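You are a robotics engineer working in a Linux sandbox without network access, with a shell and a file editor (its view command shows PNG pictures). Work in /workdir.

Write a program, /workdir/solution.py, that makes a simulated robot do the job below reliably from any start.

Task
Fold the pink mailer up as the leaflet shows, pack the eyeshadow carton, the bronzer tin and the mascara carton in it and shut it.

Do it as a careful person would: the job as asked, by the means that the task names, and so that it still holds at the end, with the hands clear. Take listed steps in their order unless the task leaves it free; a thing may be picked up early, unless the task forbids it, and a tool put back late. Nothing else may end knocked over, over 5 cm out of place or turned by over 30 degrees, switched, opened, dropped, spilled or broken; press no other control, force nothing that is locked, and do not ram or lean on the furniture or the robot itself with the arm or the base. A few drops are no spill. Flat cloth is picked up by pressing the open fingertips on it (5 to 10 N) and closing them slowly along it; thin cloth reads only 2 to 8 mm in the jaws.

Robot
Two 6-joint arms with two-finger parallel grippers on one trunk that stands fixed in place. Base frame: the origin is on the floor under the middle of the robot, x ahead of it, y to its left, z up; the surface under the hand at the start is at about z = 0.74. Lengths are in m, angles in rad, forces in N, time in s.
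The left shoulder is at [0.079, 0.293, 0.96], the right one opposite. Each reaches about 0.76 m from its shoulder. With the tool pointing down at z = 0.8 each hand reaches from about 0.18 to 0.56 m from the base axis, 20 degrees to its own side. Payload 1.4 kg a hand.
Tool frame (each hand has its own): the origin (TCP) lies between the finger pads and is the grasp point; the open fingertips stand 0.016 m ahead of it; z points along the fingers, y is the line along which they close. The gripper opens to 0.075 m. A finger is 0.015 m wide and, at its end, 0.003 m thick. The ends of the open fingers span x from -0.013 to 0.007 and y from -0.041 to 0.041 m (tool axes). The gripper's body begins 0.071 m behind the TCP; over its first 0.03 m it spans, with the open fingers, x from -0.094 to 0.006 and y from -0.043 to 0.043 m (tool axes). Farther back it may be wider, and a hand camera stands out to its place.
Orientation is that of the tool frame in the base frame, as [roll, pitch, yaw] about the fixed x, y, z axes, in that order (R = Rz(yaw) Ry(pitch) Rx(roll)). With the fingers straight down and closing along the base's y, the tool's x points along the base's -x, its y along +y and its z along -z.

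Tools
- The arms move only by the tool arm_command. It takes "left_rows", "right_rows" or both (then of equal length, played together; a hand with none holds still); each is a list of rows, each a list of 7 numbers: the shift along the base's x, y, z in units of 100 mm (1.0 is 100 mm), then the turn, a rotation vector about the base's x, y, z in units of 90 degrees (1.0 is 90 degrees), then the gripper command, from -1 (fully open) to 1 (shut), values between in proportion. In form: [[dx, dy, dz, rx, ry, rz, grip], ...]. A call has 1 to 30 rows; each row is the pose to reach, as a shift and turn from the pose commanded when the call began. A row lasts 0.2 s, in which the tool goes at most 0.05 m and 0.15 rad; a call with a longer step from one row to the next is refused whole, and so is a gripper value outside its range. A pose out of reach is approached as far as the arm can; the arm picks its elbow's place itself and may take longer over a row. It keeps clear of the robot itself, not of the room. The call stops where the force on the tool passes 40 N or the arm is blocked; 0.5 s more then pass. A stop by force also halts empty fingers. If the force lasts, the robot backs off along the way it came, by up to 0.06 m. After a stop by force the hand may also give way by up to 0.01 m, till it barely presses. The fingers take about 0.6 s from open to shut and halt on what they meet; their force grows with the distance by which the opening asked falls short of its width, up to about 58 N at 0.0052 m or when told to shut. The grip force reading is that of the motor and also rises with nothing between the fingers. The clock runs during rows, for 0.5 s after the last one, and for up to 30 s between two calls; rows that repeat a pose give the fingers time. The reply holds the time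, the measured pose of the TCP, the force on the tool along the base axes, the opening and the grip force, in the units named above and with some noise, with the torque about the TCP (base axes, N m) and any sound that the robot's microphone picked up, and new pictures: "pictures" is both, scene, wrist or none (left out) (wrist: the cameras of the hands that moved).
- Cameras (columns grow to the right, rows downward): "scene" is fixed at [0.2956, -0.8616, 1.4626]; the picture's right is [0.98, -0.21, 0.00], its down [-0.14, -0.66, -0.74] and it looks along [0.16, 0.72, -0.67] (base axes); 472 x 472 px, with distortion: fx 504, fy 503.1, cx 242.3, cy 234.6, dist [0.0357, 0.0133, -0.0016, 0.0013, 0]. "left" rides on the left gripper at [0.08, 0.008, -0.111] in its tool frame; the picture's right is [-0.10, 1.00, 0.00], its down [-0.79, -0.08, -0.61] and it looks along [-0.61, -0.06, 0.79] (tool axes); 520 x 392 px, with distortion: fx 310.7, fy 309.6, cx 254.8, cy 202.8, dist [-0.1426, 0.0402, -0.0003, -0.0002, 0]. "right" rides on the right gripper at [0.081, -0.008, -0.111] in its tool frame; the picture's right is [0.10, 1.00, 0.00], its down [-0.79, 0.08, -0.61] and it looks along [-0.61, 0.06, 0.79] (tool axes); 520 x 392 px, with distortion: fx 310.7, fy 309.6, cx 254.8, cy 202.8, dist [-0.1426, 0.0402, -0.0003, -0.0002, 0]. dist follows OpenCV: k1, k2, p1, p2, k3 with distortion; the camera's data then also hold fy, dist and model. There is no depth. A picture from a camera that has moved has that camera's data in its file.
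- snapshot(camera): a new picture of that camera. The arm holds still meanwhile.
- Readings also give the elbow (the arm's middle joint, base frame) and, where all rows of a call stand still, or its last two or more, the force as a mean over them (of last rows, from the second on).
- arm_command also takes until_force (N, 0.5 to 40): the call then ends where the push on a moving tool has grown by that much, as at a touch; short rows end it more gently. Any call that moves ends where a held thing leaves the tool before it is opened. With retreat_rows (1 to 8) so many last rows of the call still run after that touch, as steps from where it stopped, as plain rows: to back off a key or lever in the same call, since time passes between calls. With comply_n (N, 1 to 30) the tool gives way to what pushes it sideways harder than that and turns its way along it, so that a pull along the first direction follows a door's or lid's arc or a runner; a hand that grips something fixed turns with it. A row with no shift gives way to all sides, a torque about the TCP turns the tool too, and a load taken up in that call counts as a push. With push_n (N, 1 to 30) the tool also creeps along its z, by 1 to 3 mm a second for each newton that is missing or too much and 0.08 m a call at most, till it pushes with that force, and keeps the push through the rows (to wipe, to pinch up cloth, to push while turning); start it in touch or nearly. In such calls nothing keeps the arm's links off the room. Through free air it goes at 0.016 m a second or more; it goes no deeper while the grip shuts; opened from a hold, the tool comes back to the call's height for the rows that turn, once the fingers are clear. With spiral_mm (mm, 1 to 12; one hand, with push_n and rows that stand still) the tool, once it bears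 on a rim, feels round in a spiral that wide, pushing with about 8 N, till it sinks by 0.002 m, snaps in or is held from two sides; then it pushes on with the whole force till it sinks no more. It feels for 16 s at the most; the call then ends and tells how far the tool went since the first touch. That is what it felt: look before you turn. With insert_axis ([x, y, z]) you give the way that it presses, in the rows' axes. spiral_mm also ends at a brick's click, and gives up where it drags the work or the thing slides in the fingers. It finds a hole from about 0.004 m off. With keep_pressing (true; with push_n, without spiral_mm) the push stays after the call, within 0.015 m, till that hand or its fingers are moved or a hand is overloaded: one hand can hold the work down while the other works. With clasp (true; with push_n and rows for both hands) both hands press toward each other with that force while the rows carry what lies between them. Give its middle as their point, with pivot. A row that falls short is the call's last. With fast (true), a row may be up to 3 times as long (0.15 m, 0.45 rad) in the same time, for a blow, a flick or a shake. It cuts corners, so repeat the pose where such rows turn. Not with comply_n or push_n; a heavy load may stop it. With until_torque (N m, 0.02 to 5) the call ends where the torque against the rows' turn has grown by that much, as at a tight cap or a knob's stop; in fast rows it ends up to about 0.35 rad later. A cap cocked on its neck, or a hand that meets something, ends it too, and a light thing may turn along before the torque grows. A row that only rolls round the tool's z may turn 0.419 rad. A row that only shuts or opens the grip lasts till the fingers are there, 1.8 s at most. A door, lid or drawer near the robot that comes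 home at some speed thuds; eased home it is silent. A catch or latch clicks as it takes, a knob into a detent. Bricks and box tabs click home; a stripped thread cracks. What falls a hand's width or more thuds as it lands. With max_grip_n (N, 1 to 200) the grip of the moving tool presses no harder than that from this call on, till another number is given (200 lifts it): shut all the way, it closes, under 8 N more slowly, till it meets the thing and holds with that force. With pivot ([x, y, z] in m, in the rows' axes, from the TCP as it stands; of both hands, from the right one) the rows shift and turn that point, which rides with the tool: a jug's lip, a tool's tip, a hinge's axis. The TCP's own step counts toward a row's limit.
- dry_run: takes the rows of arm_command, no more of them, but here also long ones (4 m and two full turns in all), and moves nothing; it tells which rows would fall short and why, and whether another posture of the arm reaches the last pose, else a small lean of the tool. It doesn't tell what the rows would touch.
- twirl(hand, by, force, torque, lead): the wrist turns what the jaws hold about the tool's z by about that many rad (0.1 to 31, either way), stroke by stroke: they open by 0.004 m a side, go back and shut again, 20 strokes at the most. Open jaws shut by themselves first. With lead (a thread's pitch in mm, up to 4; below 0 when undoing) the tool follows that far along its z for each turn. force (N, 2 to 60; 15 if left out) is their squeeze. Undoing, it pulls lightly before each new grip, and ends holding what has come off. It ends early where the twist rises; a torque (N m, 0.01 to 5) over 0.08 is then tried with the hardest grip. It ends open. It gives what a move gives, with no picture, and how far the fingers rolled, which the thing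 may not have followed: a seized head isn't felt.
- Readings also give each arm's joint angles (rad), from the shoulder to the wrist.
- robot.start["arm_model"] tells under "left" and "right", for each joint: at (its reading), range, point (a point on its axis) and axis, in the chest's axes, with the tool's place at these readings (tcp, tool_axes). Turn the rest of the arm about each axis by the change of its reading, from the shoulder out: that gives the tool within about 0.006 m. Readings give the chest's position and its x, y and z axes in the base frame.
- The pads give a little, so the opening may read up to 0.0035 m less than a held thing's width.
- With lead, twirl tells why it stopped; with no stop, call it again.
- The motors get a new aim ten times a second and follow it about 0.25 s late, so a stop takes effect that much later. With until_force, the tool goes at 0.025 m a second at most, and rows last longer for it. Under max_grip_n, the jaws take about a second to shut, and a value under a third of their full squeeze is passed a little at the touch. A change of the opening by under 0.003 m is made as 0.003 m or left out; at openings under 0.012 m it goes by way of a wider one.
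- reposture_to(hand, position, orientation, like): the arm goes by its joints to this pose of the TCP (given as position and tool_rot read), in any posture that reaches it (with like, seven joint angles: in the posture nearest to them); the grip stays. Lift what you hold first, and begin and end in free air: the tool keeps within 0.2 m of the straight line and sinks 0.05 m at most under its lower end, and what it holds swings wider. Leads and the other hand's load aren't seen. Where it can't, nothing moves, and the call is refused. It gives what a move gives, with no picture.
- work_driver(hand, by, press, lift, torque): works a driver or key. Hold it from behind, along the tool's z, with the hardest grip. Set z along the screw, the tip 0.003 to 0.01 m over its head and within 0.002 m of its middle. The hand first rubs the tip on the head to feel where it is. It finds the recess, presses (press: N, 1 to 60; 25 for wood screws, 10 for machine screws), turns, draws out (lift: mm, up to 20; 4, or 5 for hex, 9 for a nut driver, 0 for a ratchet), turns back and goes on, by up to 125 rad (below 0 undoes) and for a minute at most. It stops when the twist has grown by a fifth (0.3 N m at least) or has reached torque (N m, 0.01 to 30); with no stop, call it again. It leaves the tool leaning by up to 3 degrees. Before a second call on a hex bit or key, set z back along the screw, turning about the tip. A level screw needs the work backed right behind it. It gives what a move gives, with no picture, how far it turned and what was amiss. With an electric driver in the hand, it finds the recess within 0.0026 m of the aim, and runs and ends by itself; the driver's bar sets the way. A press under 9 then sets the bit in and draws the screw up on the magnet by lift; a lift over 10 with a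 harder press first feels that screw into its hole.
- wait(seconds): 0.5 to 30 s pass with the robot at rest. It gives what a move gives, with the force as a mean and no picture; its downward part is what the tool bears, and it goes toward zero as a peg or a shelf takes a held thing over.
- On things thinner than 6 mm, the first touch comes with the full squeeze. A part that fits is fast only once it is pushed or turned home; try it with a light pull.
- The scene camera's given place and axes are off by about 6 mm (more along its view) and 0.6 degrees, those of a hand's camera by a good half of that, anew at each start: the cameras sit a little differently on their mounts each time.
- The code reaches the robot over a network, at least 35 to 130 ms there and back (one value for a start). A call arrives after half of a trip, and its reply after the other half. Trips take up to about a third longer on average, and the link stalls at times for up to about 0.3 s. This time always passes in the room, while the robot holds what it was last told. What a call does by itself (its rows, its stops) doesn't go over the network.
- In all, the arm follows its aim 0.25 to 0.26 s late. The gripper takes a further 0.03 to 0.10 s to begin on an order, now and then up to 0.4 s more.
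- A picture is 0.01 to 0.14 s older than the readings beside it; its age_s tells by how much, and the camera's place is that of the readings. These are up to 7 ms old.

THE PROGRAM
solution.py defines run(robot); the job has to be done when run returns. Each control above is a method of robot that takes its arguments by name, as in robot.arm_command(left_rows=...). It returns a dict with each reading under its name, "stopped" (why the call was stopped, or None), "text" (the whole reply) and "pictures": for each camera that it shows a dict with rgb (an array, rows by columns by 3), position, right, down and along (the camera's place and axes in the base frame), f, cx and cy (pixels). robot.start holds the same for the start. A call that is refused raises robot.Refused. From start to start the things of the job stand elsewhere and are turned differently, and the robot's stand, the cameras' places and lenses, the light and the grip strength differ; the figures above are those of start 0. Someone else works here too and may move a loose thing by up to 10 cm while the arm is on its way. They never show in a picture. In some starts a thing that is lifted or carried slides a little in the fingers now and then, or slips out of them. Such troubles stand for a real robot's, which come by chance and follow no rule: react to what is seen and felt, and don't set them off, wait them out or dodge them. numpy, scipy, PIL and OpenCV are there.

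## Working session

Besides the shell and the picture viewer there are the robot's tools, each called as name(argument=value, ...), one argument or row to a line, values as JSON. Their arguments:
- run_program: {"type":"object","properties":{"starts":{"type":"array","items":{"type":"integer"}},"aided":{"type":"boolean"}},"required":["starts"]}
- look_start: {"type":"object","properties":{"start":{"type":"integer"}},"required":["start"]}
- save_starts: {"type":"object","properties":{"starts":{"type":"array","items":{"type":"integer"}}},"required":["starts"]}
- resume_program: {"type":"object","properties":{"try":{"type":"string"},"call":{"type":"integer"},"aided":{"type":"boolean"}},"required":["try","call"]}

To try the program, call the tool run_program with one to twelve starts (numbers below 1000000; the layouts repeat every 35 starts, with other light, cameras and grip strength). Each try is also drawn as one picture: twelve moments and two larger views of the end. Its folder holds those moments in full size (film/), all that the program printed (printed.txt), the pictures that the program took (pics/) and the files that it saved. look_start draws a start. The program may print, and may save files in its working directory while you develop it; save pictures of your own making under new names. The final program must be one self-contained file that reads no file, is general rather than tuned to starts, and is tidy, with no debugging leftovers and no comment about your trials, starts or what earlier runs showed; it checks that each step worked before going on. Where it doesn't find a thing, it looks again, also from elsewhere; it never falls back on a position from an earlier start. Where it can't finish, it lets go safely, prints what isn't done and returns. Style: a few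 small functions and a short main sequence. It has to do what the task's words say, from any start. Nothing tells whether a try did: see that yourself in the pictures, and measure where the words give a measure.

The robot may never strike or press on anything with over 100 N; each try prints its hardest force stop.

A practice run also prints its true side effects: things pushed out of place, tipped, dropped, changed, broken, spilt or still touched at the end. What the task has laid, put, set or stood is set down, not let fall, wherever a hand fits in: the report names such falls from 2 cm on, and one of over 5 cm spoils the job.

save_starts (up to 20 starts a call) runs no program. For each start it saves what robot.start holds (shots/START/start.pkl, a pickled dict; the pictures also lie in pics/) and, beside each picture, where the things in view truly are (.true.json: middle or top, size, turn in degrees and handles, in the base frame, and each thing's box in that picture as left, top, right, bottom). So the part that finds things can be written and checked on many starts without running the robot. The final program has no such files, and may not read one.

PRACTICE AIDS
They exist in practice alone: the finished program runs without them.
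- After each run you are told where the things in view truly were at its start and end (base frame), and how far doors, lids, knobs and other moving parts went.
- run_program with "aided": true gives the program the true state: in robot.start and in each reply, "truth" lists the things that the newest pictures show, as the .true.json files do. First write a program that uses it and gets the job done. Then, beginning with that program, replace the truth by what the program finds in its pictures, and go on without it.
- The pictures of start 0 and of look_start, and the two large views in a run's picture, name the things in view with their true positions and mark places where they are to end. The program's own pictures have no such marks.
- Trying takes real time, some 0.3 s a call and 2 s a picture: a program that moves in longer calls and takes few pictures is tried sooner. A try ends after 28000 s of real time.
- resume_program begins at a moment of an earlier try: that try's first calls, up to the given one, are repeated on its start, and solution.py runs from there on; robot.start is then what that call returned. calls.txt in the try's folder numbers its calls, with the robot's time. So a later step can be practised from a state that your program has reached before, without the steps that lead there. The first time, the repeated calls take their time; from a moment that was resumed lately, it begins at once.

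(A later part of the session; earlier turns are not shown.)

```bash
cd /workdir && cat src/10_arm.py src/20_model.py
```

```text
"""Folds the pink mailer, packs the three cosmetics in it and shuts it."""
import copy
from collections import namedtuple

import cv2
import numpy as np
from scipy.optimize import least_squares
from scipy.spatial.transform import Rotation

TABLE = 0.74
UP = np.array([0.0, 0.0, 1.0])
OPEN, SHUT = 0.075, 0.0
TIP = np.array([0.001, 0.0, 0.016])  # the middle of the fingers' ends, in the tool frame


class Trouble(Exception):
    """A step has not worked."""


def turn(vector):
    return cv2.Rodrigues(np.asarray(vector, float))[0]


def turn_of(R):
    return Rotation.from_matrix(R).as_rotvec()


def yawed(degrees):
    return turn(UP * np.radians(degrees))


def unit(vector):
    return np.asarray(vector, float) / np.linalg.norm(vector)


def sin(degrees):
    return np.sin(np.radians(degrees))


def cos(degrees):
    return np.cos(np.radians(degrees))


def facing(fingers, camera):
    """The tool's axes, from where its fingers point and to which side its camera stands."""
    z = unit(fingers)
    y = unit(np.cross(z, camera))
    return np.array([np.cross(y, z), y, z]).T


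# ------------------------------------------------------------------------------ the arms

class Arm:
    """One arm. Its poses are the true ones of the fingertips; `error` tells how the readings differ from them."""

    FRICTION = np.array([0.0045, 0.013, 0.009, 0.0065, 0.0075, 0.0055])  # how far each joint trails its aim
    STIFFNESS = np.array([80, 80, 80, 10, 10, 10])  # N m for each rad
    BACKLASH = np.radians([0.18, 0.05, 0, 0, 0.05, 0])
    DROOP = np.radians([0, 0.05, 0.05, 0.5, 0.6, 0])  # for each N m
    PLAY = np.radians([0, 0, 0, 0.14, 0.1, 0])
    # joint offsets, shift and turn of the shoulder, shift and turn of the camera on its mount
    ERROR_SIZE = np.repeat([0.02, 0.05, 0.008, 0.012, 0.004, 0.008], 3)

    def __init__(self, name, start):
        model, joints = start['arm_model'][name], [0, 1, 3, 4, 5, 6]
        chest = np.array(start['chest position'])
        self.name, self.side = name, 1 if name == 'right' else -1
        self.zero, self.range = np.array(model['at'])[joints], np.array(model['range'])[joints]
        self.points = np.array(model['point'])[joints] + chest
        self.axes = np.array([unit(model['axis'][k]) for k in joints])
        self.tcp = np.array(model['tcp']) + chest
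        self.tool = turn(turn_of(np.array(model['tool_axes']).T))
        self.error = np.zeros(18)
        self.q = self.zero
        self.opening = start[name + '_width']
        self.read(start)
        self.forget_aim()
        view = View(start['pictures'][name])
        p, R = self.chain(self.q)[:2]
        self.mount = (R.T @ (view.C - p), R.T @ view.R)

    def read(self, reply):
        self.reading = (np.array(reply[self.name + '_position']),
                        Rotation.from_euler('xyz', reply[self.name + '_tool_rot']).as_matrix())
        seed = np.delete(reply[self.name + '_joint angles'], 2)
        self.q = self.solve(*self.reading, seed, exact=True)[0]
        self.width = reply[self.name + '_width']

    def forget_aim(self):
        self.aim = self.sent = self.q
        self.lead, self.push, self.commanded = np.zeros(6), np.zeros(3), self.reading

    def chain(self, q):
        """The TCP's pose as the robot reckons it, with a point on each joint's axis, and the axes."""
        R, t, points, axes = np.eye(3), np.zeros(3), [], []
        for point, axis, angle in zip(self.points, self.axes, q - self.zero):
            points.append(R @ point + t)
            axes.append(R @ axis)
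            joint = turn(axis * angle)
            t, R = t + R @ (point - joint @ point), R @ joint
        return R @ self.tcp + t, R @ self.tool, np.array(points), np.array(axes)

    def sag(self, q, load=0):
        """What the joints turn, unread, under the arm's weight and its load and in their backlash."""
        p, R, P, axes = self.chain(q)
        centres = np.array([(P[1] + P[2]) / 2, (P[2] + P[3]) / 2, P[3], P[4], p + R @ [-0.04, 0, -0.11]])
        borne = (np.arange(6)[:, None] <= [1, 2, 2, 3, 5]) * np.array([1.2, 0.9, 0.4, 0.4, 0.8])
        lever = borne @ centres - borne.sum(1)[:, None] * P
        torque = 9.81 * (axes[:, 1] * lever[:, 0] - axes[:, 0] * lever[:, 1]) - load
        return self.DROOP * torque + self.PLAY * np.tanh(20 * torque) - self.BACKLASH * self.lead / self.FRICTION

    def true_chain(self, q, error):
        p, R, points, axes = self.chain(q + error[:6])
        tilt, shoulder = turn(error[9:12]), self.points[0]
        return shoulder + tilt @ (p + R @ TIP - shoulder) + error[6:9], tilt @ R, points, axes

    def pose(self, q=None):
        """The fingertips' pose now, or at these joint angles."""
        return self.true_chain(self.joints() if q is None else q + self.sag(q), self.error)[:2]

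    def joints(self):
        """The joints' angles now, with what they give way unread."""
        behind = self.sent - self.q
        return self.q + self.sag(self.q, self.STIFFNESS * (behind - np.clip(behind, -self.FRICTION, self.FRICTION)))

    def lens(self, error):
        """The camera's place and axes, from the fingertips."""
        return self.mount[0] - TIP + error[12:15], turn(error[15:18]) @ self.mount[1]

    def camera(self, q, error):
        p, R = self.true_chain(q, error)[:2]
        place, axes = self.lens(error)
        return p + R @ place, R @ axes

    def solve(self, p, R, q, exact=False):
        """Joint angles near q for a pose of the fingertips (exact: for a reading of the TCP), and the miss."""
        for _ in range(40):
            at, now, points, axes = self.chain(q) if exact else self.true_chain(q + self.sag(q), self.error)
            miss = np.r_[p - at, 0.2 * turn_of(R @ now.T)]
            if np.abs(miss).max() < 5e-5:
                break
            J = np.vstack([np.cross(axes, at - points).T, 0.2 * axes.T])
            step = J.T @ np.linalg.solve(J @ J.T + 1e-5 * np.eye(6), miss)
            margin = -0.1 if exact else 0.03
            q = np.clip(q + step * min(1, 0.4 / np.abs(step).max()), self.range[:, 0] + margin, self.range[:, 1] - margin)
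        return q, np.linalg.norm(miss)

    def aim_at(self, q, push):
        """The joint angles to send so that the soft joints, for all their friction, come to q and push so hard."""
        p, R, points, axes = self.chain(q)
        load = np.cross(axes, p + R @ TIP - points) @ push
        self.lead = np.clip(self.lead + 8 * (q - self.aim), -self.FRICTION, self.FRICTION)
        self.aim, self.push = q, push
        return np.clip(q + self.lead + load * (1 / self.STIFFNESS + self.DROOP), *(self.range + (0.005, -0.005)).T)

    def way_to(self, goal, count):
        """So many sets of joint angles to send for a straight way to the goal."""
        (p, R), push = self.pose(self.aim), self.push
        twist, way = turn_of(goal.R @ R.T), []
        for f in np.arange(1, count + 1) / count:
            target = p + f * (goal.p - p), turn(f * twist) @ R
            q, miss = self.solve(*target, self.aim)
            if miss > 0.001 and count == 1:
                q, miss = min((q, miss), self.solve(*target, self.zero), key=lambda each: each[1])
            if miss > 0.012:
                raise Trouble(f"a pose is out of the {self.name} arm's reach")
            way.append(self.aim_at(q, push + f * (goal.push - push)))
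        return way

    def rows_for(self, goal, step):
        p, R = self.pose(self.aim)
        far = max(np.linalg.norm(goal.p - p) / step, np.linalg.norm(turn_of(goal.R @ R.T)) / (5 * step))
        return int(far + np.linalg.norm(goal.push - self.push) / 3) + 1

    def splits_for(self, q):
        """Into how many rows the way from what was last sent to q has to be cut."""
        poses = [self.chain(each)[:2] for each in np.linspace(self.sent, q, 4)]
        return int(3 * max(max(np.linalg.norm(b[0] - a[0]) / 0.04, np.linalg.norm(turn_of(b[1] @ a[1].T)) / 0.13)
                           for a, b in zip(poses, poses[1:]))) + 1


# the fingertips' place and axes, the opening, and the force with which they are to push there
Goal = namedtuple('Goal', 'p R opening push', defaults=(SHUT, np.zeros(3)))


class Rig:
    """Both arms, moved along lists of goals."""

    def __init__(self, robot):
        self.robot = robot
        self.left, self.right = Arm('left', robot.start), Arm('right', robot.start)
        self.arms = (self.left, self.right)
        self.reply = robot.start

    def other(self, arm):
        return self.left if arm is self.right else self.right

    def move(self, paths, step=0.02, rest=0, pictures='none', **options):
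        """Plays the arms' paths together, straight from goal to goal (with step None: by the joints)."""
        rows = {arm: [] for arm in paths}
        for k in range(max(map(len, paths.values()))):
            goals = {arm: Goal(*path[min(k, len(path) - 1)]) for arm, path in paths.items()}
            count = max(arm.rows_for(goal, step) for arm, goal in goals.items()) if step else 1
            for knots in zip(*(arm.way_to(goal, count) for arm, goal in goals.items())):
                splits = max(arm.splits_for(q) for arm, q in zip(goals, knots))
                for (arm, goal), q in zip(goals.items(), knots):
                    rows[arm] += [(*arm.chain(each)[:2], goal.opening) for each in np.linspace(arm.sent, q, splits + 1)[1:]]
                    arm.sent, arm.opening = q, goal.opening
        rows = {arm: each + each[-1:] * rest for arm, each in rows.items()}
        total = max(map(len, rows.values()))
        for first in range(0, total, 30):
            self.play({arm: each[first:first + 30] for arm, each in rows.items()},
                      pictures=pictures if first + 30 >= total else 'none', **options)

    def play(self, rows, **options):
        """One call. A stop or a refusal raises Trouble."""
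        for arm, each in rows.items():
            p0, R0 = arm.commanded
            options[arm.name + '_rows'] = [np.r_[(p - p0) * 10, turn_of(R @ R0.T) * 2 / np.pi, 1 - 2 * w / OPEN].tolist()
                                           for p, R, w in each]
            arm.commanded = each[-1][:2]
        try:
            self.take(self.robot.arm_command(**options))
            fault = self.reply['stopped'] or next((s for s in self.reply['text'].split('\n') if 'reach' in s), None)
        except self.robot.Refused as refusal:
            fault = str(refusal)
        if fault:
            for arm in rows:
                arm.forget_aim()
            raise Trouble(fault)

    def take(self, reply):
        self.reply = reply
        for arm in self.arms:
            arm.read(reply)

    def view(self, arm):
        """What the arm's camera sees, from where it truly is."""
        picture = self.reply.get('pictures', {}).get(arm.name) or self.robot.snapshot(camera=arm.name)['pictures'][arm.name]
        view = View(picture)
        view.joints = arm.joints()
        view.C, view.R = arm.camera(view.joints, arm.error)
        view.pivot = view.C - 0.08 * view.R[:, 2]
        return view


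# ------------------------------------------------------------------------------ the mailer's shape

CARD = 3.0  # The mailer's own measures are in mm: u to its right, v toward its lid, z up from the table.


class Panel:
    """A flat piece of the blank: its outline, which sides of that are cut edges, and its crease."""

    def __init__(self, parent, hinge, out, outline, cuts):
        self.parent, self.cuts = parent, cuts
        self.hinge, self.out = np.r_[hinge, 0.0], np.r_[out, 0.0]
        self.axis = np.cross(self.out, UP)
        self.outline = np.array(outline, float)
        self.mask = np.zeros((460, 520), np.uint8)
        cv2.fillPoly(self.mask, [np.round((self.outline + (260, 140)) * 16).astype(np.int32)], 1, shift=4)


def die_cut():
    def both(half):
        return half + [(-u, v) for u, v in half[::-1] if u]

    notch = [(11, -127.2), (9.5, -121.7), (5.5, -117.7), (0, -116.2)]
    tuck = [(82.7, 237), (82.7, 282), (79.3, 292), (72, 299.6), (63, 302.3)]
    ear = [(95, 59), (142, 59), (146.2, 63), (146.2, 108.2), (123, 123), (95, 125.5)]
    wing = [(86.8, 129.3), (100, 131.2), (115, 138.8), (130, 152), (141.3, 165.8), (148.3, 177.5), (148.3, 209.5), (86.8, 231)]
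    inner = [(176.1, -53), (244, -50.5), (244, -39), (244, -19), (244, 19), (244, 39), (244, 50.5), (176.1, 53)]
    panels = {
        'floor': Panel(None, (0, 0), (0, 0), both([(98.3, -56.5), (98.3, 56.5)]), []),
        'front': Panel('floor', (0, -56.5), (0, -1), both([(95, -56.5), (95, -127.2)] + notch), range(1, 9)),
        'back': Panel('floor', (0, 56.5), (0, 1), both([(95, 56.5), (95, 127.4)]), []),
        'lid': Panel('back', (0, 127.4), (0, 1), both([(86.8, 127.4), (86.8, 237)]), []),
        'flap': Panel('lid', (0, 237), (0, 1), both(tuck), range(9))}
    for side, s in (('right', 1), ('left', -1)):
        for name, parent, outline, cuts in (
                ('outer wall', 'floor', [(98.3, -57.6), (169.4, -57.6), (169.4, 57.6), (98.3, 57.6)], [0, 2]),
                ('wall top', side + ' outer wall', [(169.4, -53), (176.1, -53), (176.1, 53), (169.4, 53)], [0, 2]),
                ('inner wall', side + ' wall top', inner, [0, 1, 3, 5, 6]),
                ('front ear', 'front', [(u, -v) for u, v in ear], [0, 2, 3, 4]),
                ('back ear', 'back', ear, [0, 2, 3, 4]),
                ('wing', 'lid', wing, range(7))):
            panels[side + ' ' + name] = Panel(parent, (s * outline[0][0], 0), (s, 0), np.multiply(outline, (s, 1)), cuts)
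    return panels


PANELS = die_cut()
NAMES = list(PANELS)


def carriers(name):
    """The creases that move this panel."""
    return [] if name == 'floor' else [name] + carriers(PANELS[name].parent)


CUT, CREASE, SLOT = range(3)


def edge_points():
    """Points along all edges: panel, u, v, the way out of the card (two numbers) and the kind of edge."""
    points = []

    def line(k, a, b, out, kind):
        n = max(1, round(np.linalg.norm(b - a) / 4))
        points.extend([k, *(a + (i + 0.5) / n * (b - a)), *out, kind] for i in range(n))

    for k, panel in enumerate(PANELS.values()):
        outline = panel.outline
        sense = np.sign(cv2.contourArea(outline.astype(np.float32), True))
        for i in panel.cuts:
            a, b = outline[i], outline[(i + 1) % len(outline)]
            line(k, a, b, sense * unit([b[1] - a[1], a[0] - b[0]]), CUT)
        if panel.parent:
            line(k, *outline[np.abs((outline - panel.hinge[:2]) @ panel.out[:2]) < 0.1], -panel.out[:2], CREASE)
    for s, t in ((1, 1), (1, -1), (-1, 1), (-1, -1)):
        slot = np.array([(89.3, 18.3), (92.7, 18.3), (92.7, 39.7), (89.3, 39.7)]) * (s, t)
        for a, b, out in ((0, 3, (s, 0)), (1, 2, (-s, 0)), (0, 1, (0, t)), (3, 2, (0, -t))):
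            line(0, slot[a], slot[b], out, SLOT)
    return np.array(points)


EDGES = edge_points()
MOVED_BY = np.array([[crease in carriers(name) for crease in NAMES] for name in NAMES])
MASKS = np.array([panel.mask for panel in PANELS.values()], bool)


class Mailer:
    """Where the mailer lies, and how far each of its creases is folded (degrees)."""

    def __init__(self, x, y, yaw):
        self.centre, self.R = np.array([x, y, TABLE]), yawed(yaw)
        self.fold = dict.fromkeys(NAMES, 0.0)

    @property
    def yaw(self):
        return np.degrees(np.arctan2(self.R[1, 0], self.R[0, 0]))

    def folded(self, angles):
        other = copy.deepcopy(self)
        other.fold.update(angles)
        return other

    def world(self, uvz):
        return self.centre + np.asarray(uvz) @ self.R.T / 1000

    def local(self, point):
        return (point - self.centre) @ self.R * 1000

    def frames(self):
        """Each panel's turn and shift: from a point of the flat blank's middle plane (m) to the room."""
        frames = {'floor': (self.R, self.world([0, 0, CARD / 2]))}
        for name, panel in list(PANELS.items())[1:]:
            R, t = frames[panel.parent]
            bend, hinge = turn(panel.axis * np.radians(self.fold[name])), panel.hinge / 1000
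            frames[name] = (R @ bend, t + R @ (hinge - bend @ hinge))
        return tuple(np.array(each) for each in zip(*frames.values()))

    def on(self, name, uvz):
        """Where a point of the flat blank has got to with its panel."""
        R, t = (each[NAMES.index(name)] for each in self.frames())
        return t + np.asarray(uvz) @ R.T / 1000
```

```bash
cd /workdir && cat src/40_calib.py src/50_fold.py dev.py exp.py mk.sh dry.py
```

```text
# ------------------------------------------------------------------------------ learning the arms' errors

FINGER_ENDS = np.array([[0.006, -0.04, 0.016], [0.006, 0.04, 0.016]]) - TIP
# for the right arm: the fingertips' place, where the fingers point and where the camera stands
SURVEY = [((0.38, -0.10, 0.96), (0, 0, -1), (-1, -0.4, 0)), ((0.40, -0.12, 0.90), (0, 0.1, -1), (-0.3, -1, 0)),
          ((0.40, -0.14, 0.85), (0, 0.8, -1), (0, -1, 0)), ((0.36, -0.16, 0.84), (0.2, 1, -0.8), (-1, 0, 0)),
          ((0.36, 0.00, 0.87), (0, 0, -1), (-1, 0.7, 0)), ((0.44, 0.02, 0.85), (0.5, 0.2, -1), (-1, 0, 0)),
          ((0.48, -0.06, 0.87), (0.1, 0.3, -1), (0.5, -1, 0)), ((0.34, -0.06, 0.86), (0, 0.4, -1), (0.3, -1, 0)),
          ((0.46, -0.08, 0.84), (0.4, 0.9, -0.8), (0.3, -0.5, -1)), ((0.32, -0.18, 0.87), (0, 0, -1), (-0.8, -1, 0))]


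def mirrored(arm, place, fingers, camera):
    """A pose that is written for the right arm, in the base frame, for this arm."""
    flip = np.array([1, arm.side, 1])
    return flip * place, facing(flip * fingers, flip * camera)


def park(rig, *arms):
    rig.move({arm: [(*mirrored(arm, (0.34, -0.30, 0.95), (0, 0, -1), (-1, -0.5, 0)), OPEN)] for arm in arms}, step=None)


def fingertip_pixels(arm, view, error):
    lens = copy.copy(view)
    lens.C, lens.R = arm.lens(error)
    return lens.project(FINGER_ENDS)


def sighting(arm, view, mailer):
    """The camera's pose as the flat blank shows it, or None where the blank's outline isn't found."""
    (edges,), spread = fit(mailer, [view], camera=(0.015, 0.06), reaches=(40, 30, 20, 12, 8, 5, 3, 3, 3))
    if agreeing(edges).sum() < max(50, 0.45 * len(edges['panel'])):
        return None
    spread = spread[-6:, -6:] + np.diag(np.repeat([0.0005, 0.002], 3) ** 2)
    tips = [find_fingertip(view, guess) for guess in fingertip_pixels(arm, view, arm.error)]
    return dict(arm=arm, view=view, place=mailer.local(view.pivot), axes=mailer.R.T @ view.R,
                weight=np.linalg.cholesky(np.linalg.inv(spread)).T, tips=tips)


def learn_errors(rig, mailer, sightings):
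    """Finds the arms' errors and the blank's pose that best explain the sightings. Returns each one's misfit."""
    def unpack(x):
        return Mailer(x[0], x[1], np.degrees(x[2])), dict(zip(rig.arms, x[3:].reshape(2, -1)))

    def misfits(x):
        blank, errors = unpack(x)
        for s in sightings:
            C, R = s['arm'].camera(s['view'].joints, errors[s['arm']])
            yield s['weight'] @ np.r_[blank.world(s['place']) - (C - 0.08 * R[:, 2]), turn_of(blank.R @ s['axes'] @ R.T)]

    def residuals(x):
        errors = unpack(x)[1]
        fingers = [(fingertip_pixels(arm, view, errors[arm])[k] - pixel) / 0.5 for arm, view, k, pixel in tips]
        return np.concatenate([*misfits(x), *fingers, *(error / Arm.ERROR_SIZE for error in errors.values())])

    tips = []
    for arm in rig.arms:
        for k in range(2):
            seen = [s for s in sightings if s['arm'] is arm and s['tips'][k] is not None]
            if seen:
                tips.append((arm, seen[0]['view'], k, np.median([s['tips'][k] for s in seen], 0)))
    x = np.r_[mailer.centre[:2], np.radians(mailer.yaw), rig.left.error, rig.right.error]
    x = least_squares(residuals, x, loss='soft_l1', f_scale=2, x_scale=0.01, ftol=1e-4, max_nfev=30).x
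    blank, errors = unpack(x)
    mailer.centre, mailer.R = blank.centre, blank.R
    rig.left.error, rig.right.error = errors.values()
    return np.array([np.linalg.norm(m) for m in misfits(x)])


def calibrate(rig):
    """Finds the blank, and learns from views of it how each arm's readings err."""
    views = [View(picture) for picture in rig.reply['pictures'].values()]
    park(rig, *rig.arms)
    mailer = find_blank(views + 2 * [View(rig.robot.snapshot(camera='scene')['pictures']['scene'])])
    if mailer is None:
        raise Trouble('the flat mailer is not in sight')
    sightings = []
    for arm in rig.arms:
        for k, pose in enumerate(SURVEY):
            rig.move({arm: [(*mirrored(arm, *map(np.array, pose)), OPEN)]}, step=None, rest=1, pictures='wrist')
            found = sighting(arm, rig.view(arm), mailer)
            sightings += [found] if found else []
            if found and k < 4:
                learn_errors(rig, mailer, sightings)
        park(rig, arm)
    misfit = learn_errors(rig, mailer, sightings)
    rig.sightings = sightings
    print('misfit', len(misfit), misfit.round(1))
    return mailer


# ------------------------------------------------------------------------------ folding

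SPRING = 20  # degrees by which a crease springs back


def place(mailer, uvz, axes, opening=SHUT, push=(0, 0, 0)):
    """A goal that is given in the mailer's frame."""
    return Goal(mailer.world(uvz), mailer.R @ axes, opening, mailer.R @ push)


def aimed(azimuth, tilt, camera):
    """Axes with the fingers tilted from straight down toward an azimuth (0 is u, 90 is v), the camera toward another."""
    return turn(np.radians(tilt) * np.array([sin(azimuth), -cos(azimuth), 0])) @ facing(-UP, (cos(camera), sin(camera), 0))


def crack(rig, arm, mailer, name, edge, axes, sweep, dwell=0):
    """Bends a panel up with one hand: one fingertip holds the card down behind the crease while the other lifts the edge."""
    panel, angle = PANELS[name], mailer.fold[name]
    length = (np.r_[edge, 0] - panel.hinge) @ panel.out
    heel = np.r_[edge, CARD] + (length * cos(angle) - length - 75) * panel.out

    def goal(lean, out=0, up=0, press=0, drag=0, width=None):
        swing = turn(panel.axis * np.radians(lean))
        return place(mailer, heel + out * panel.out + up * UP + swing @ panel.out * (width or 75) / 2, swing @ axes,
                     SHUT if width else OPEN, -press * UP - drag * panel.out)

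    rig.move({arm: [goal(-8, 4, 90)]}, step=None, max_grip_n=5.5)
    rig.move({arm: [goal(-8, 4, 16)]})
    rig.move({arm: [goal(-8, 4, 7.5), goal(-8, 4, 7.5, 1.5), goal(-8, -1, 7.5, 1.5, 2.5), goal(-2.3, -1, 0, 3, 2), goal(0, -1, 0, 22, 1.5)]}, step=0.005)
    rig.move({arm: [goal(0, -1, 0, 22, 1.5, 75)]}, rest=5)
    width = arm.width * 1000
    s = f'shut {width:.1f} ' + where(arm, mailer)
    rig.move({arm: [goal(lean, -1, 0, 23 - lean / 4, 0.5, width) for lean in np.linspace(0, sweep, 4)[1:]]})
    tr(rig, s + f' > w {arm.width * 1000:.1f} ' + where(arm, mailer))
    rig.take(rig.robot.wait(seconds=dwell))
    rig.move({arm: [goal(sweep / 2, press=14, width=width), goal(sweep / 2, press=6)]}, rest=2)
    rig.move({arm: [goal(sweep / 3, 0, 8), goal(0, 3, 90)]}, rest=1, pictures='wrist')


def behind(mailer, folds, name, spot, axes, force=0, gap=0):
    """The goal of a fingertip that pushes on a panel's outer face while the creases are folded so."""
    R, t = (each[NAMES.index(name)] for each in mailer.folded(folds).frames())
    return Goal(t + R @ np.r_[spot, -3 - gap] / 1000, mailer.R @ axes, SHUT, force * R[:, 2])


def aside(mailer, goal, shift):
    """The goal, so many mm away along the mailer's axes, and without its push."""
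    return Goal(goal.p + mailer.R @ shift / 1000, goal.R, goal.opening)


def bracing(hold, goals):
    """The holding hand's goals while the other one goes through these."""
    return [hold._replace(push=hold.push - 0.5 * goal.push * (1, 1, 0)) for goal in goals]


def take_hold(rig, arm, mailer, spot, axes):
    """Presses the floor down with shut fingertips."""
    hold = place(mailer, (*spot, CARD), axes, SHUT, -16 * UP)
    rig.move({arm: [aside(mailer, hold, -110 * axes[:, 2])]}, step=None, max_grip_n=30)
    rig.move({arm: [aside(mailer, hold, -10 * axes[:, 2]), aside(mailer, hold, (0, 0, 0)), hold]})
    return hold


def let_go(rig, arm, mailer, hold):
    rig.move({arm: [aside(mailer, hold, (0, 0, 0)), Goal(hold.p - 0.11 * hold.R[:, 2], hold.R)]})


def fold_back(rig, mailer, top):
    left, right = rig.arms
    hold = take_hold(rig, left, mailer, (-10, -10), aimed(80, 20, 185))
    tr(rig, 'held')

    def goal(angle, force=0, gap=0):
        azimuth = np.interp(angle, (20, 90), (150, 176))
        return behind(mailer, {'back': angle}, 'right wing', (118, 192), aimed(azimuth, 59, azimuth + 97), force, gap)

    first = goal(4)
    rig.move({right: [aside(mailer, first, (50, -25, 70))]}, step=None, max_grip_n=30)
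    rig.move({right: [aside(mailer, first, (45, -25, 8)), first]})
    tr(rig, 'under ' + where(right, mailer))
    for angles in ((15, 30, 45), (60, 75, 90), (100, 107)):
        path = [goal(angle, 1.6) for angle in angles]
        rig.move({right: path, left: bracing(hold, path)})
        tr(rig, f'{angles[-1]} ' + where(right, mailer))
    rig.move({left: [aside(mailer, hold, (0, 0, 0)), aside(mailer, hold, (0, -25, 72)), aside(mailer, hold, (-190, -45, 100))]})
    tr(rig, 'left ' + where(right, mailer))
    for angle in (125, 140, 148):
        rig.move({right: [goal(angle, 1.6)]})
        tr(rig, f'{angle} ' + where(right, mailer))
    save(rig, mailer, 'over')
    press = [behind(mailer, {'back': angle}, 'back', (-20, 110), aimed(0, 10, 200), force) for angle, force in ((135, 0), (142, 4), (top, 14))]
    rig.move({left: [aside(mailer, press[0], (-60, 0, 150))]}, step=None)
    rig.move({left: [aside(mailer, press[0], (0, 0, 40))] + [each._replace(push=-np.linalg.norm(each.push) * UP) for each in press]})
    tr(rig, 'pressed ' + where(left, mailer))
    rig.take(rig.robot.wait(seconds=10))
    tr(rig, 'dwelt ' + where(left, mailer))
    rig.move({left: [press[0], aside(mailer, press[0], (0, 0, 40)), aside(mailer, press[0], (-200, 0, 150))]})
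    rig.move({right: [goal(angle) for angle in (125, 110, 95, 80, 72)]})
    rig.move({right: [aside(mailer, goal(72), (70, 0, 40))]})


def fold_front(rig, mailer, top):
    left, right = rig.arms
    hold = take_hold(rig, left, mailer, (-60, 30), aimed(0, 22, -100))

    def goal(angle, force=0):
        lean = np.interp(angle, (20, 70, 150), (6, 25, 15))
        goal = behind(mailer, {'front': angle}, 'front', (55, np.interp(angle, (20, 75), (-120, -108))),
                      facing((-0.45, sin(lean), -cos(lean)), (1, 0, 0)), force, np.interp(angle, (20, 75), (25, 0)))
        goal.p[2] = max(goal.p[2], TABLE + 0.005)
        return goal

    first = goal(mailer.fold['front'])
    rig.move({right: [aside(mailer, first, (0, -10, 90))]}, step=None, max_grip_n=30)
    rig.move({right: [aside(mailer, first, (0, -10, 0)), first]})
    for path in ([goal(angle, 3)._replace(push=mailer.R @ (0, 4, 1)) for angle in (mailer.fold['front'], 35, 50)], [goal(angle, 3.5) for angle in (70, 90, 110, 130)], [goal(140, 4), goal(top, 12)]):
        rig.move({right: path, left: bracing(hold, path)})
        tr(rig, 'front ' + where(right, mailer))
    rig.take(rig.robot.wait(seconds=10))
    tr(rig, 'dwelt ' + where(right, mailer))
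    path = [goal(angle) for angle in (130, 110, 90, 72)]
    rig.move({right: path, left: bracing(hold, path)})
    rig.move({right: [aside(mailer, path[-1], (0, -10, 90))]})
    let_go(rig, left, mailer, hold)


# ---- development harness (not part of the final program)
import pickle, os, time
np.set_printoptions(suppress=True, linewidth=200)
class Counter:
    def __init__(s, robot, n=0):
        s.r, s.n, s.start, s.Refused, s.truth = robot, n, robot.start, robot.Refused, {}
        s.note(robot.start)
    def note(s, r):
        for t in (r.get('truth') or []) if isinstance(r, dict) else []:
            s.truth[t['name'].replace('pink mailer ', '')] = dict(t, n=s.n)
    def __getattr__(s, name):
        f = getattr(s.r, name)
        def call(**kw):
            s.n += 1
            r = f(**kw); s.note(r)
            return r
        return call
def pack_state(o):
    if isinstance(o, Arm): return ('Arm', o.name)
    return o
def save(rig, mailer, tag, **extra):
    state = dict(n=rig.robot.n, arms={a.name: dict(vars(a)) for a in rig.arms}, mailer=dict(vars(mailer)), extra=extra, truth=rig.robot.truth, reply=rig.reply)
    pickle.dump(state, open(f'{tag}.ckpt', 'wb')); print(f'[ckpt {tag} call {rig.robot.n} t={rig.reply["time"]:.0f}]')
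def restore(state, robot=None):
    rig = Rig.__new__(Rig); rig.robot = robot
    for n in ('left', 'right'):
        a = Arm.__new__(Arm); vars(a).update(state['arms'][n]); setattr(rig, n, a)
        if not hasattr(a,'sent'): a.sent=a.aim+a.lead; a.push=np.zeros(3)
    rig.arms = (rig.left, rig.right); rig.reply = state['reply']
    m = Mailer(0, 0, 0); vars(m).update(state['mailer'])
    return rig, m
def load(robot, path):
    state = pickle.load(open('/workdir/runs/' + path + '.ckpt', 'rb'))
    c = Counter(robot, state['n']); c.truth = {**state['truth'], **c.truth}
    rig, m = restore(state, c); rig.extra = state['extra']
    d = np.abs(np.array(robot.start['right_position']) - state['reply']['right_position']).max() if 'right_position' in robot.start else -1
    if d > 5e-4 or d < 0: print('RESUME MISMATCH', d)
    return rig, m
def short(n): return ''.join(w[0].upper() for w in n.split()) if ' ' in n else n
def tr(rig, tag=''):
    T = rig.robot.truth; m = T.get('pink mailer')
    s = f"{m['centre'][0]:.3f},{m['centre'][1]:.3f},{m['centre'][2]:.3f} y{m['yaw']:.1f} t{m['tilt']:.0f}" if m else ''
    print(tag, s, ' '.join(f"{short(n)}={t['now']:.0f}" + ('' if t['n'] == rig.robot.n else '?') for n, t in sorted(T.items()) if 'now' in t and abs(t['now']) > 0.6))
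def where(arm, m):
    p, a = m.local(arm.pose()[0]), m.local(arm.pose(arm.aim)[0])
    return f"{arm.name[0]}{p.round(0)} e{(p - a).round(0)}"
LOG = []
def logview(rig, m, view, tag=''):
    LOG.append(dict(tag=tag, view={k: v for k, v in vars(view).items() if k not in ('light', 'pink')}, mailer=copy.deepcopy(vars(m)), truth=copy.deepcopy(rig.robot.truth), n=rig.robot.n,
                    arms={a.name: (*a.pose(), a.width) for a in rig.arms}))
    pickle.dump(LOG[-1], open(f'view{len(LOG):03d}.pkl', 'wb'))
class Fake:
    "an ideal robot, for checking code and reach offline"
    class Refused(Exception): pass
    def __init__(s, rig):
        s.rig, s.n, s.truth, s.t = rig, 0, __import__('collections').defaultdict(lambda: dict(now=0)), 0; s.cmd = {a.name: a.commanded for a in rig.arms}; s.w = {a.name: a.width for a in rig.arms}; s.trace = []
    def arm_command(s, **kw):
        s.n += 1; r = dict(s.rig.reply, stopped=None, text=''); n = 0
        for a in s.rig.arms:
            rows = kw.get(a.name + '_rows')
            if rows:
                n = len(rows); X = np.vstack([np.zeros(7), rows]); st = np.linalg.norm(np.diff(X[:, :3], axis=0), axis=1).max() / 10
                an = max(np.linalg.norm(turn_of(turn(b[3:6] * np.pi / 2) @ turn(c[3:6] * np.pi / 2).T)) for b, c in zip(X, X[1:]))
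                if st > .05 or an > .15: print('STEP', st, an)
                p, R = a.chain(a.aim)[:2]; r[a.name + '_position'] = p; r[a.name + '_tool_rot'] = Rotation.from_matrix(R).as_euler('xyz')
                r[a.name + '_joint angles'] = np.insert(a.aim, 2, 0); r[a.name + '_width'] = a.opening
        s.t += n * .2 + .5; r['time'] = s.t
        return r
    def wait(s, seconds): return s.rig.reply
    def snapshot(s, camera): return pickle.load(open('/workdir/shots/0/start.pkl', 'rb'))
_way = Arm.way_to
def way_checked(self, goal, count):
    out = _way(self, goal, count); p, R = self.pose(self.aim); e = np.linalg.norm(p - goal.p); an = np.degrees(np.linalg.norm(turn_of(R @ goal.R.T)))
    if e > .004 or an > 1.5: print(f'IK {self.name} {e * 1000:.0f}mm {an:.0f}deg', goal.p.round(3), self.aim.round(2))
    return out
Arm.way_to = way_checked
OFFSET = np.array([-0.0125, -0.0005, 0])
def tname(n): return {'front': 'front wall', 'back': 'back wall', 'flap': 'tuck flap'}.get(n, n.replace(' wing', ' lid wing'))
def cheat(rig, m, tag='', arm=None):
    "mailer state from the truth"
    if isinstance(rig.robot, Fake): return
    if arm: rig.take(rig.robot.wait(seconds=0.5)); logview(rig, m, rig.view(arm), tag)
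    s = rig.robot.snapshot(camera='scene'); T = rig.robot.truth
    t = T['pink mailer']; m.centre = np.r_[t['centre'][:2], TABLE] + OFFSET; m.R = yawed(t['yaw'])
    for n in NAMES[1:]:
        k = next((k for k in T if k == tname(n) or (n == 'flap' and 'flap' in k)), None)
        if k: m.fold[n] = T[k]['now']
    tr(rig, '== ' + tag)
def force(a):
    p,R,P,A=a.chain(a.q); J=np.cross(A,p+R@TIP-P); W=1/(a.FRICTION*a.STIFFNESS)
    return np.linalg.lstsq(J*W[:,None],(a.sent-a.q)/a.FRICTION,rcond=None)[0]
def run(robot):
    rig, m = load(robot, '027_start19/front')
    L, arm = rig.arms; mailer=m
    panel=PANELS['back']; axes=aimed(0,0,180)
    def st(): return f"w{arm.width*1000:.1f} g{rig.reply['right_grasp_force']:.0f} B{rig.robot.truth['back wall']['now']:.0f}"
    for u,lean0,G,P in ((117,0,7,20),(117,0,10,20),(117,0,14,20),(117,0,20,20),(117,2,10,20),(117,-2,14,20),(117,0,14,14)):
        edge=(u,123.6); heel = np.r_[edge, CARD] - 75 * panel.out
        def goal(lean, out=0, up=0, press=0, drag=0, width=None):
            swing = turn(panel.axis * np.radians(lean))
            return place(mailer, heel + out * panel.out + up * UP + swing @ panel.out * (width or 75) / 2, swing @ axes, SHUT if width else OPEN, -press * UP - drag * panel.out)
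        rig.move({arm: [goal(-3, 4, 70)]}, step=None, max_grip_n=G,rest=1,pictures='wrist')
        v=rig.view(arm); fit(m,[v],slide=(.01,.05),folds={'back':3}); s=f'{lean0} G{G} P{P}: '
        if rig.robot.truth['back wall']['now']>4: break
        rig.move({arm: [goal(-3, 4, 12)]})
        rig.move({arm: [goal(-3, 4, 0), goal(-3, 4, 0, 8), goal(lean0, 4, 0, P)]},step=.005,pictures='wrist'); s+=where(arm,m)
        rig.move({arm: [goal(lean0, 4, 0, P, 0, 75)]}, rest=6); width = arm.width * 1000; s+=f' shut {st()} {where(arm,m)}'
        for lean in (4,10,18):
            rig.move({arm: [goal(lean, 4, 0, P, 0, width)]},step=.008); s+=' | '+st()
            if arm.width<.05: break
        rig.take(rig.robot.wait(seconds=3)); print(s+' || '+st())
        rig.move({arm: [goal(4, 4, 0, 8, 0, width),goal(4,4,0,4)]},rest=2); rig.move({arm:[goal(4,4,8),goal(0,0,40)]})
#!/bin/bash
# builds an experiment: sources + harness + exp.py
cd /workdir; cat src/[1-8]*.py dev.py ${1:-exp.py} > solution.py; python3 -c "import solution"
# runs exp.py against the ideal robot, with clearance warnings
import sys,os
exec(open('/workdir/geom.py').read()); os.chdir('/workdir/tmp')
def load(robot,path):
    st=pickle.load(open('/workdir/runs/'+path+'.ckpt','rb')); rig,m=restore(st); rig.robot=Fake(rig); rig.extra=st['extra']; globals()['M']=m; return rig,m
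def tr(*a): pass
def save(*a,**k): pass
_behind=behind; FOLDS={}
def behind(m,folds,*a,**k):
    g=_behind(m,folds,*a,**k); FOLDS[tuple(g.p[:2].round(5))]=folds; return g
_move=Rig.move
def move(self,paths,**kw):
    import inspect; fr=inspect.stack()[1]; worst={}
    for k in range(max(map(len,paths.values()))):
        items=[]
        for a in self.arms:
            b=copy.copy(a); g=Goal(*paths[a][min(k,len(paths[a])-1)]) if a in paths else Goal(*a.pose(a.aim),a.opening,a.push); items.append((b,g,a.aim))
        for b,g,q in items:
            if b.name in [a.name for a in paths]: M.fold.update(FOLDS.get(tuple(g.p[:2].round(5)),{}))
        for key,v in clearances(M,items)[0].items(): worst[key]=min(worst.get(key,1e3),v)
    s=brief({k:v for k,v in worst.items()},LIM)
    if s: print(f'{fr.function}:{fr.lineno}',s)
    return _move(self,paths,**kw)
Rig.move=move; LIM=3
exec(open('/workdir/'+(sys.argv[1] if len(sys.argv)>1 else 'exp.py')).read()); run(None); print('dry ok')
```

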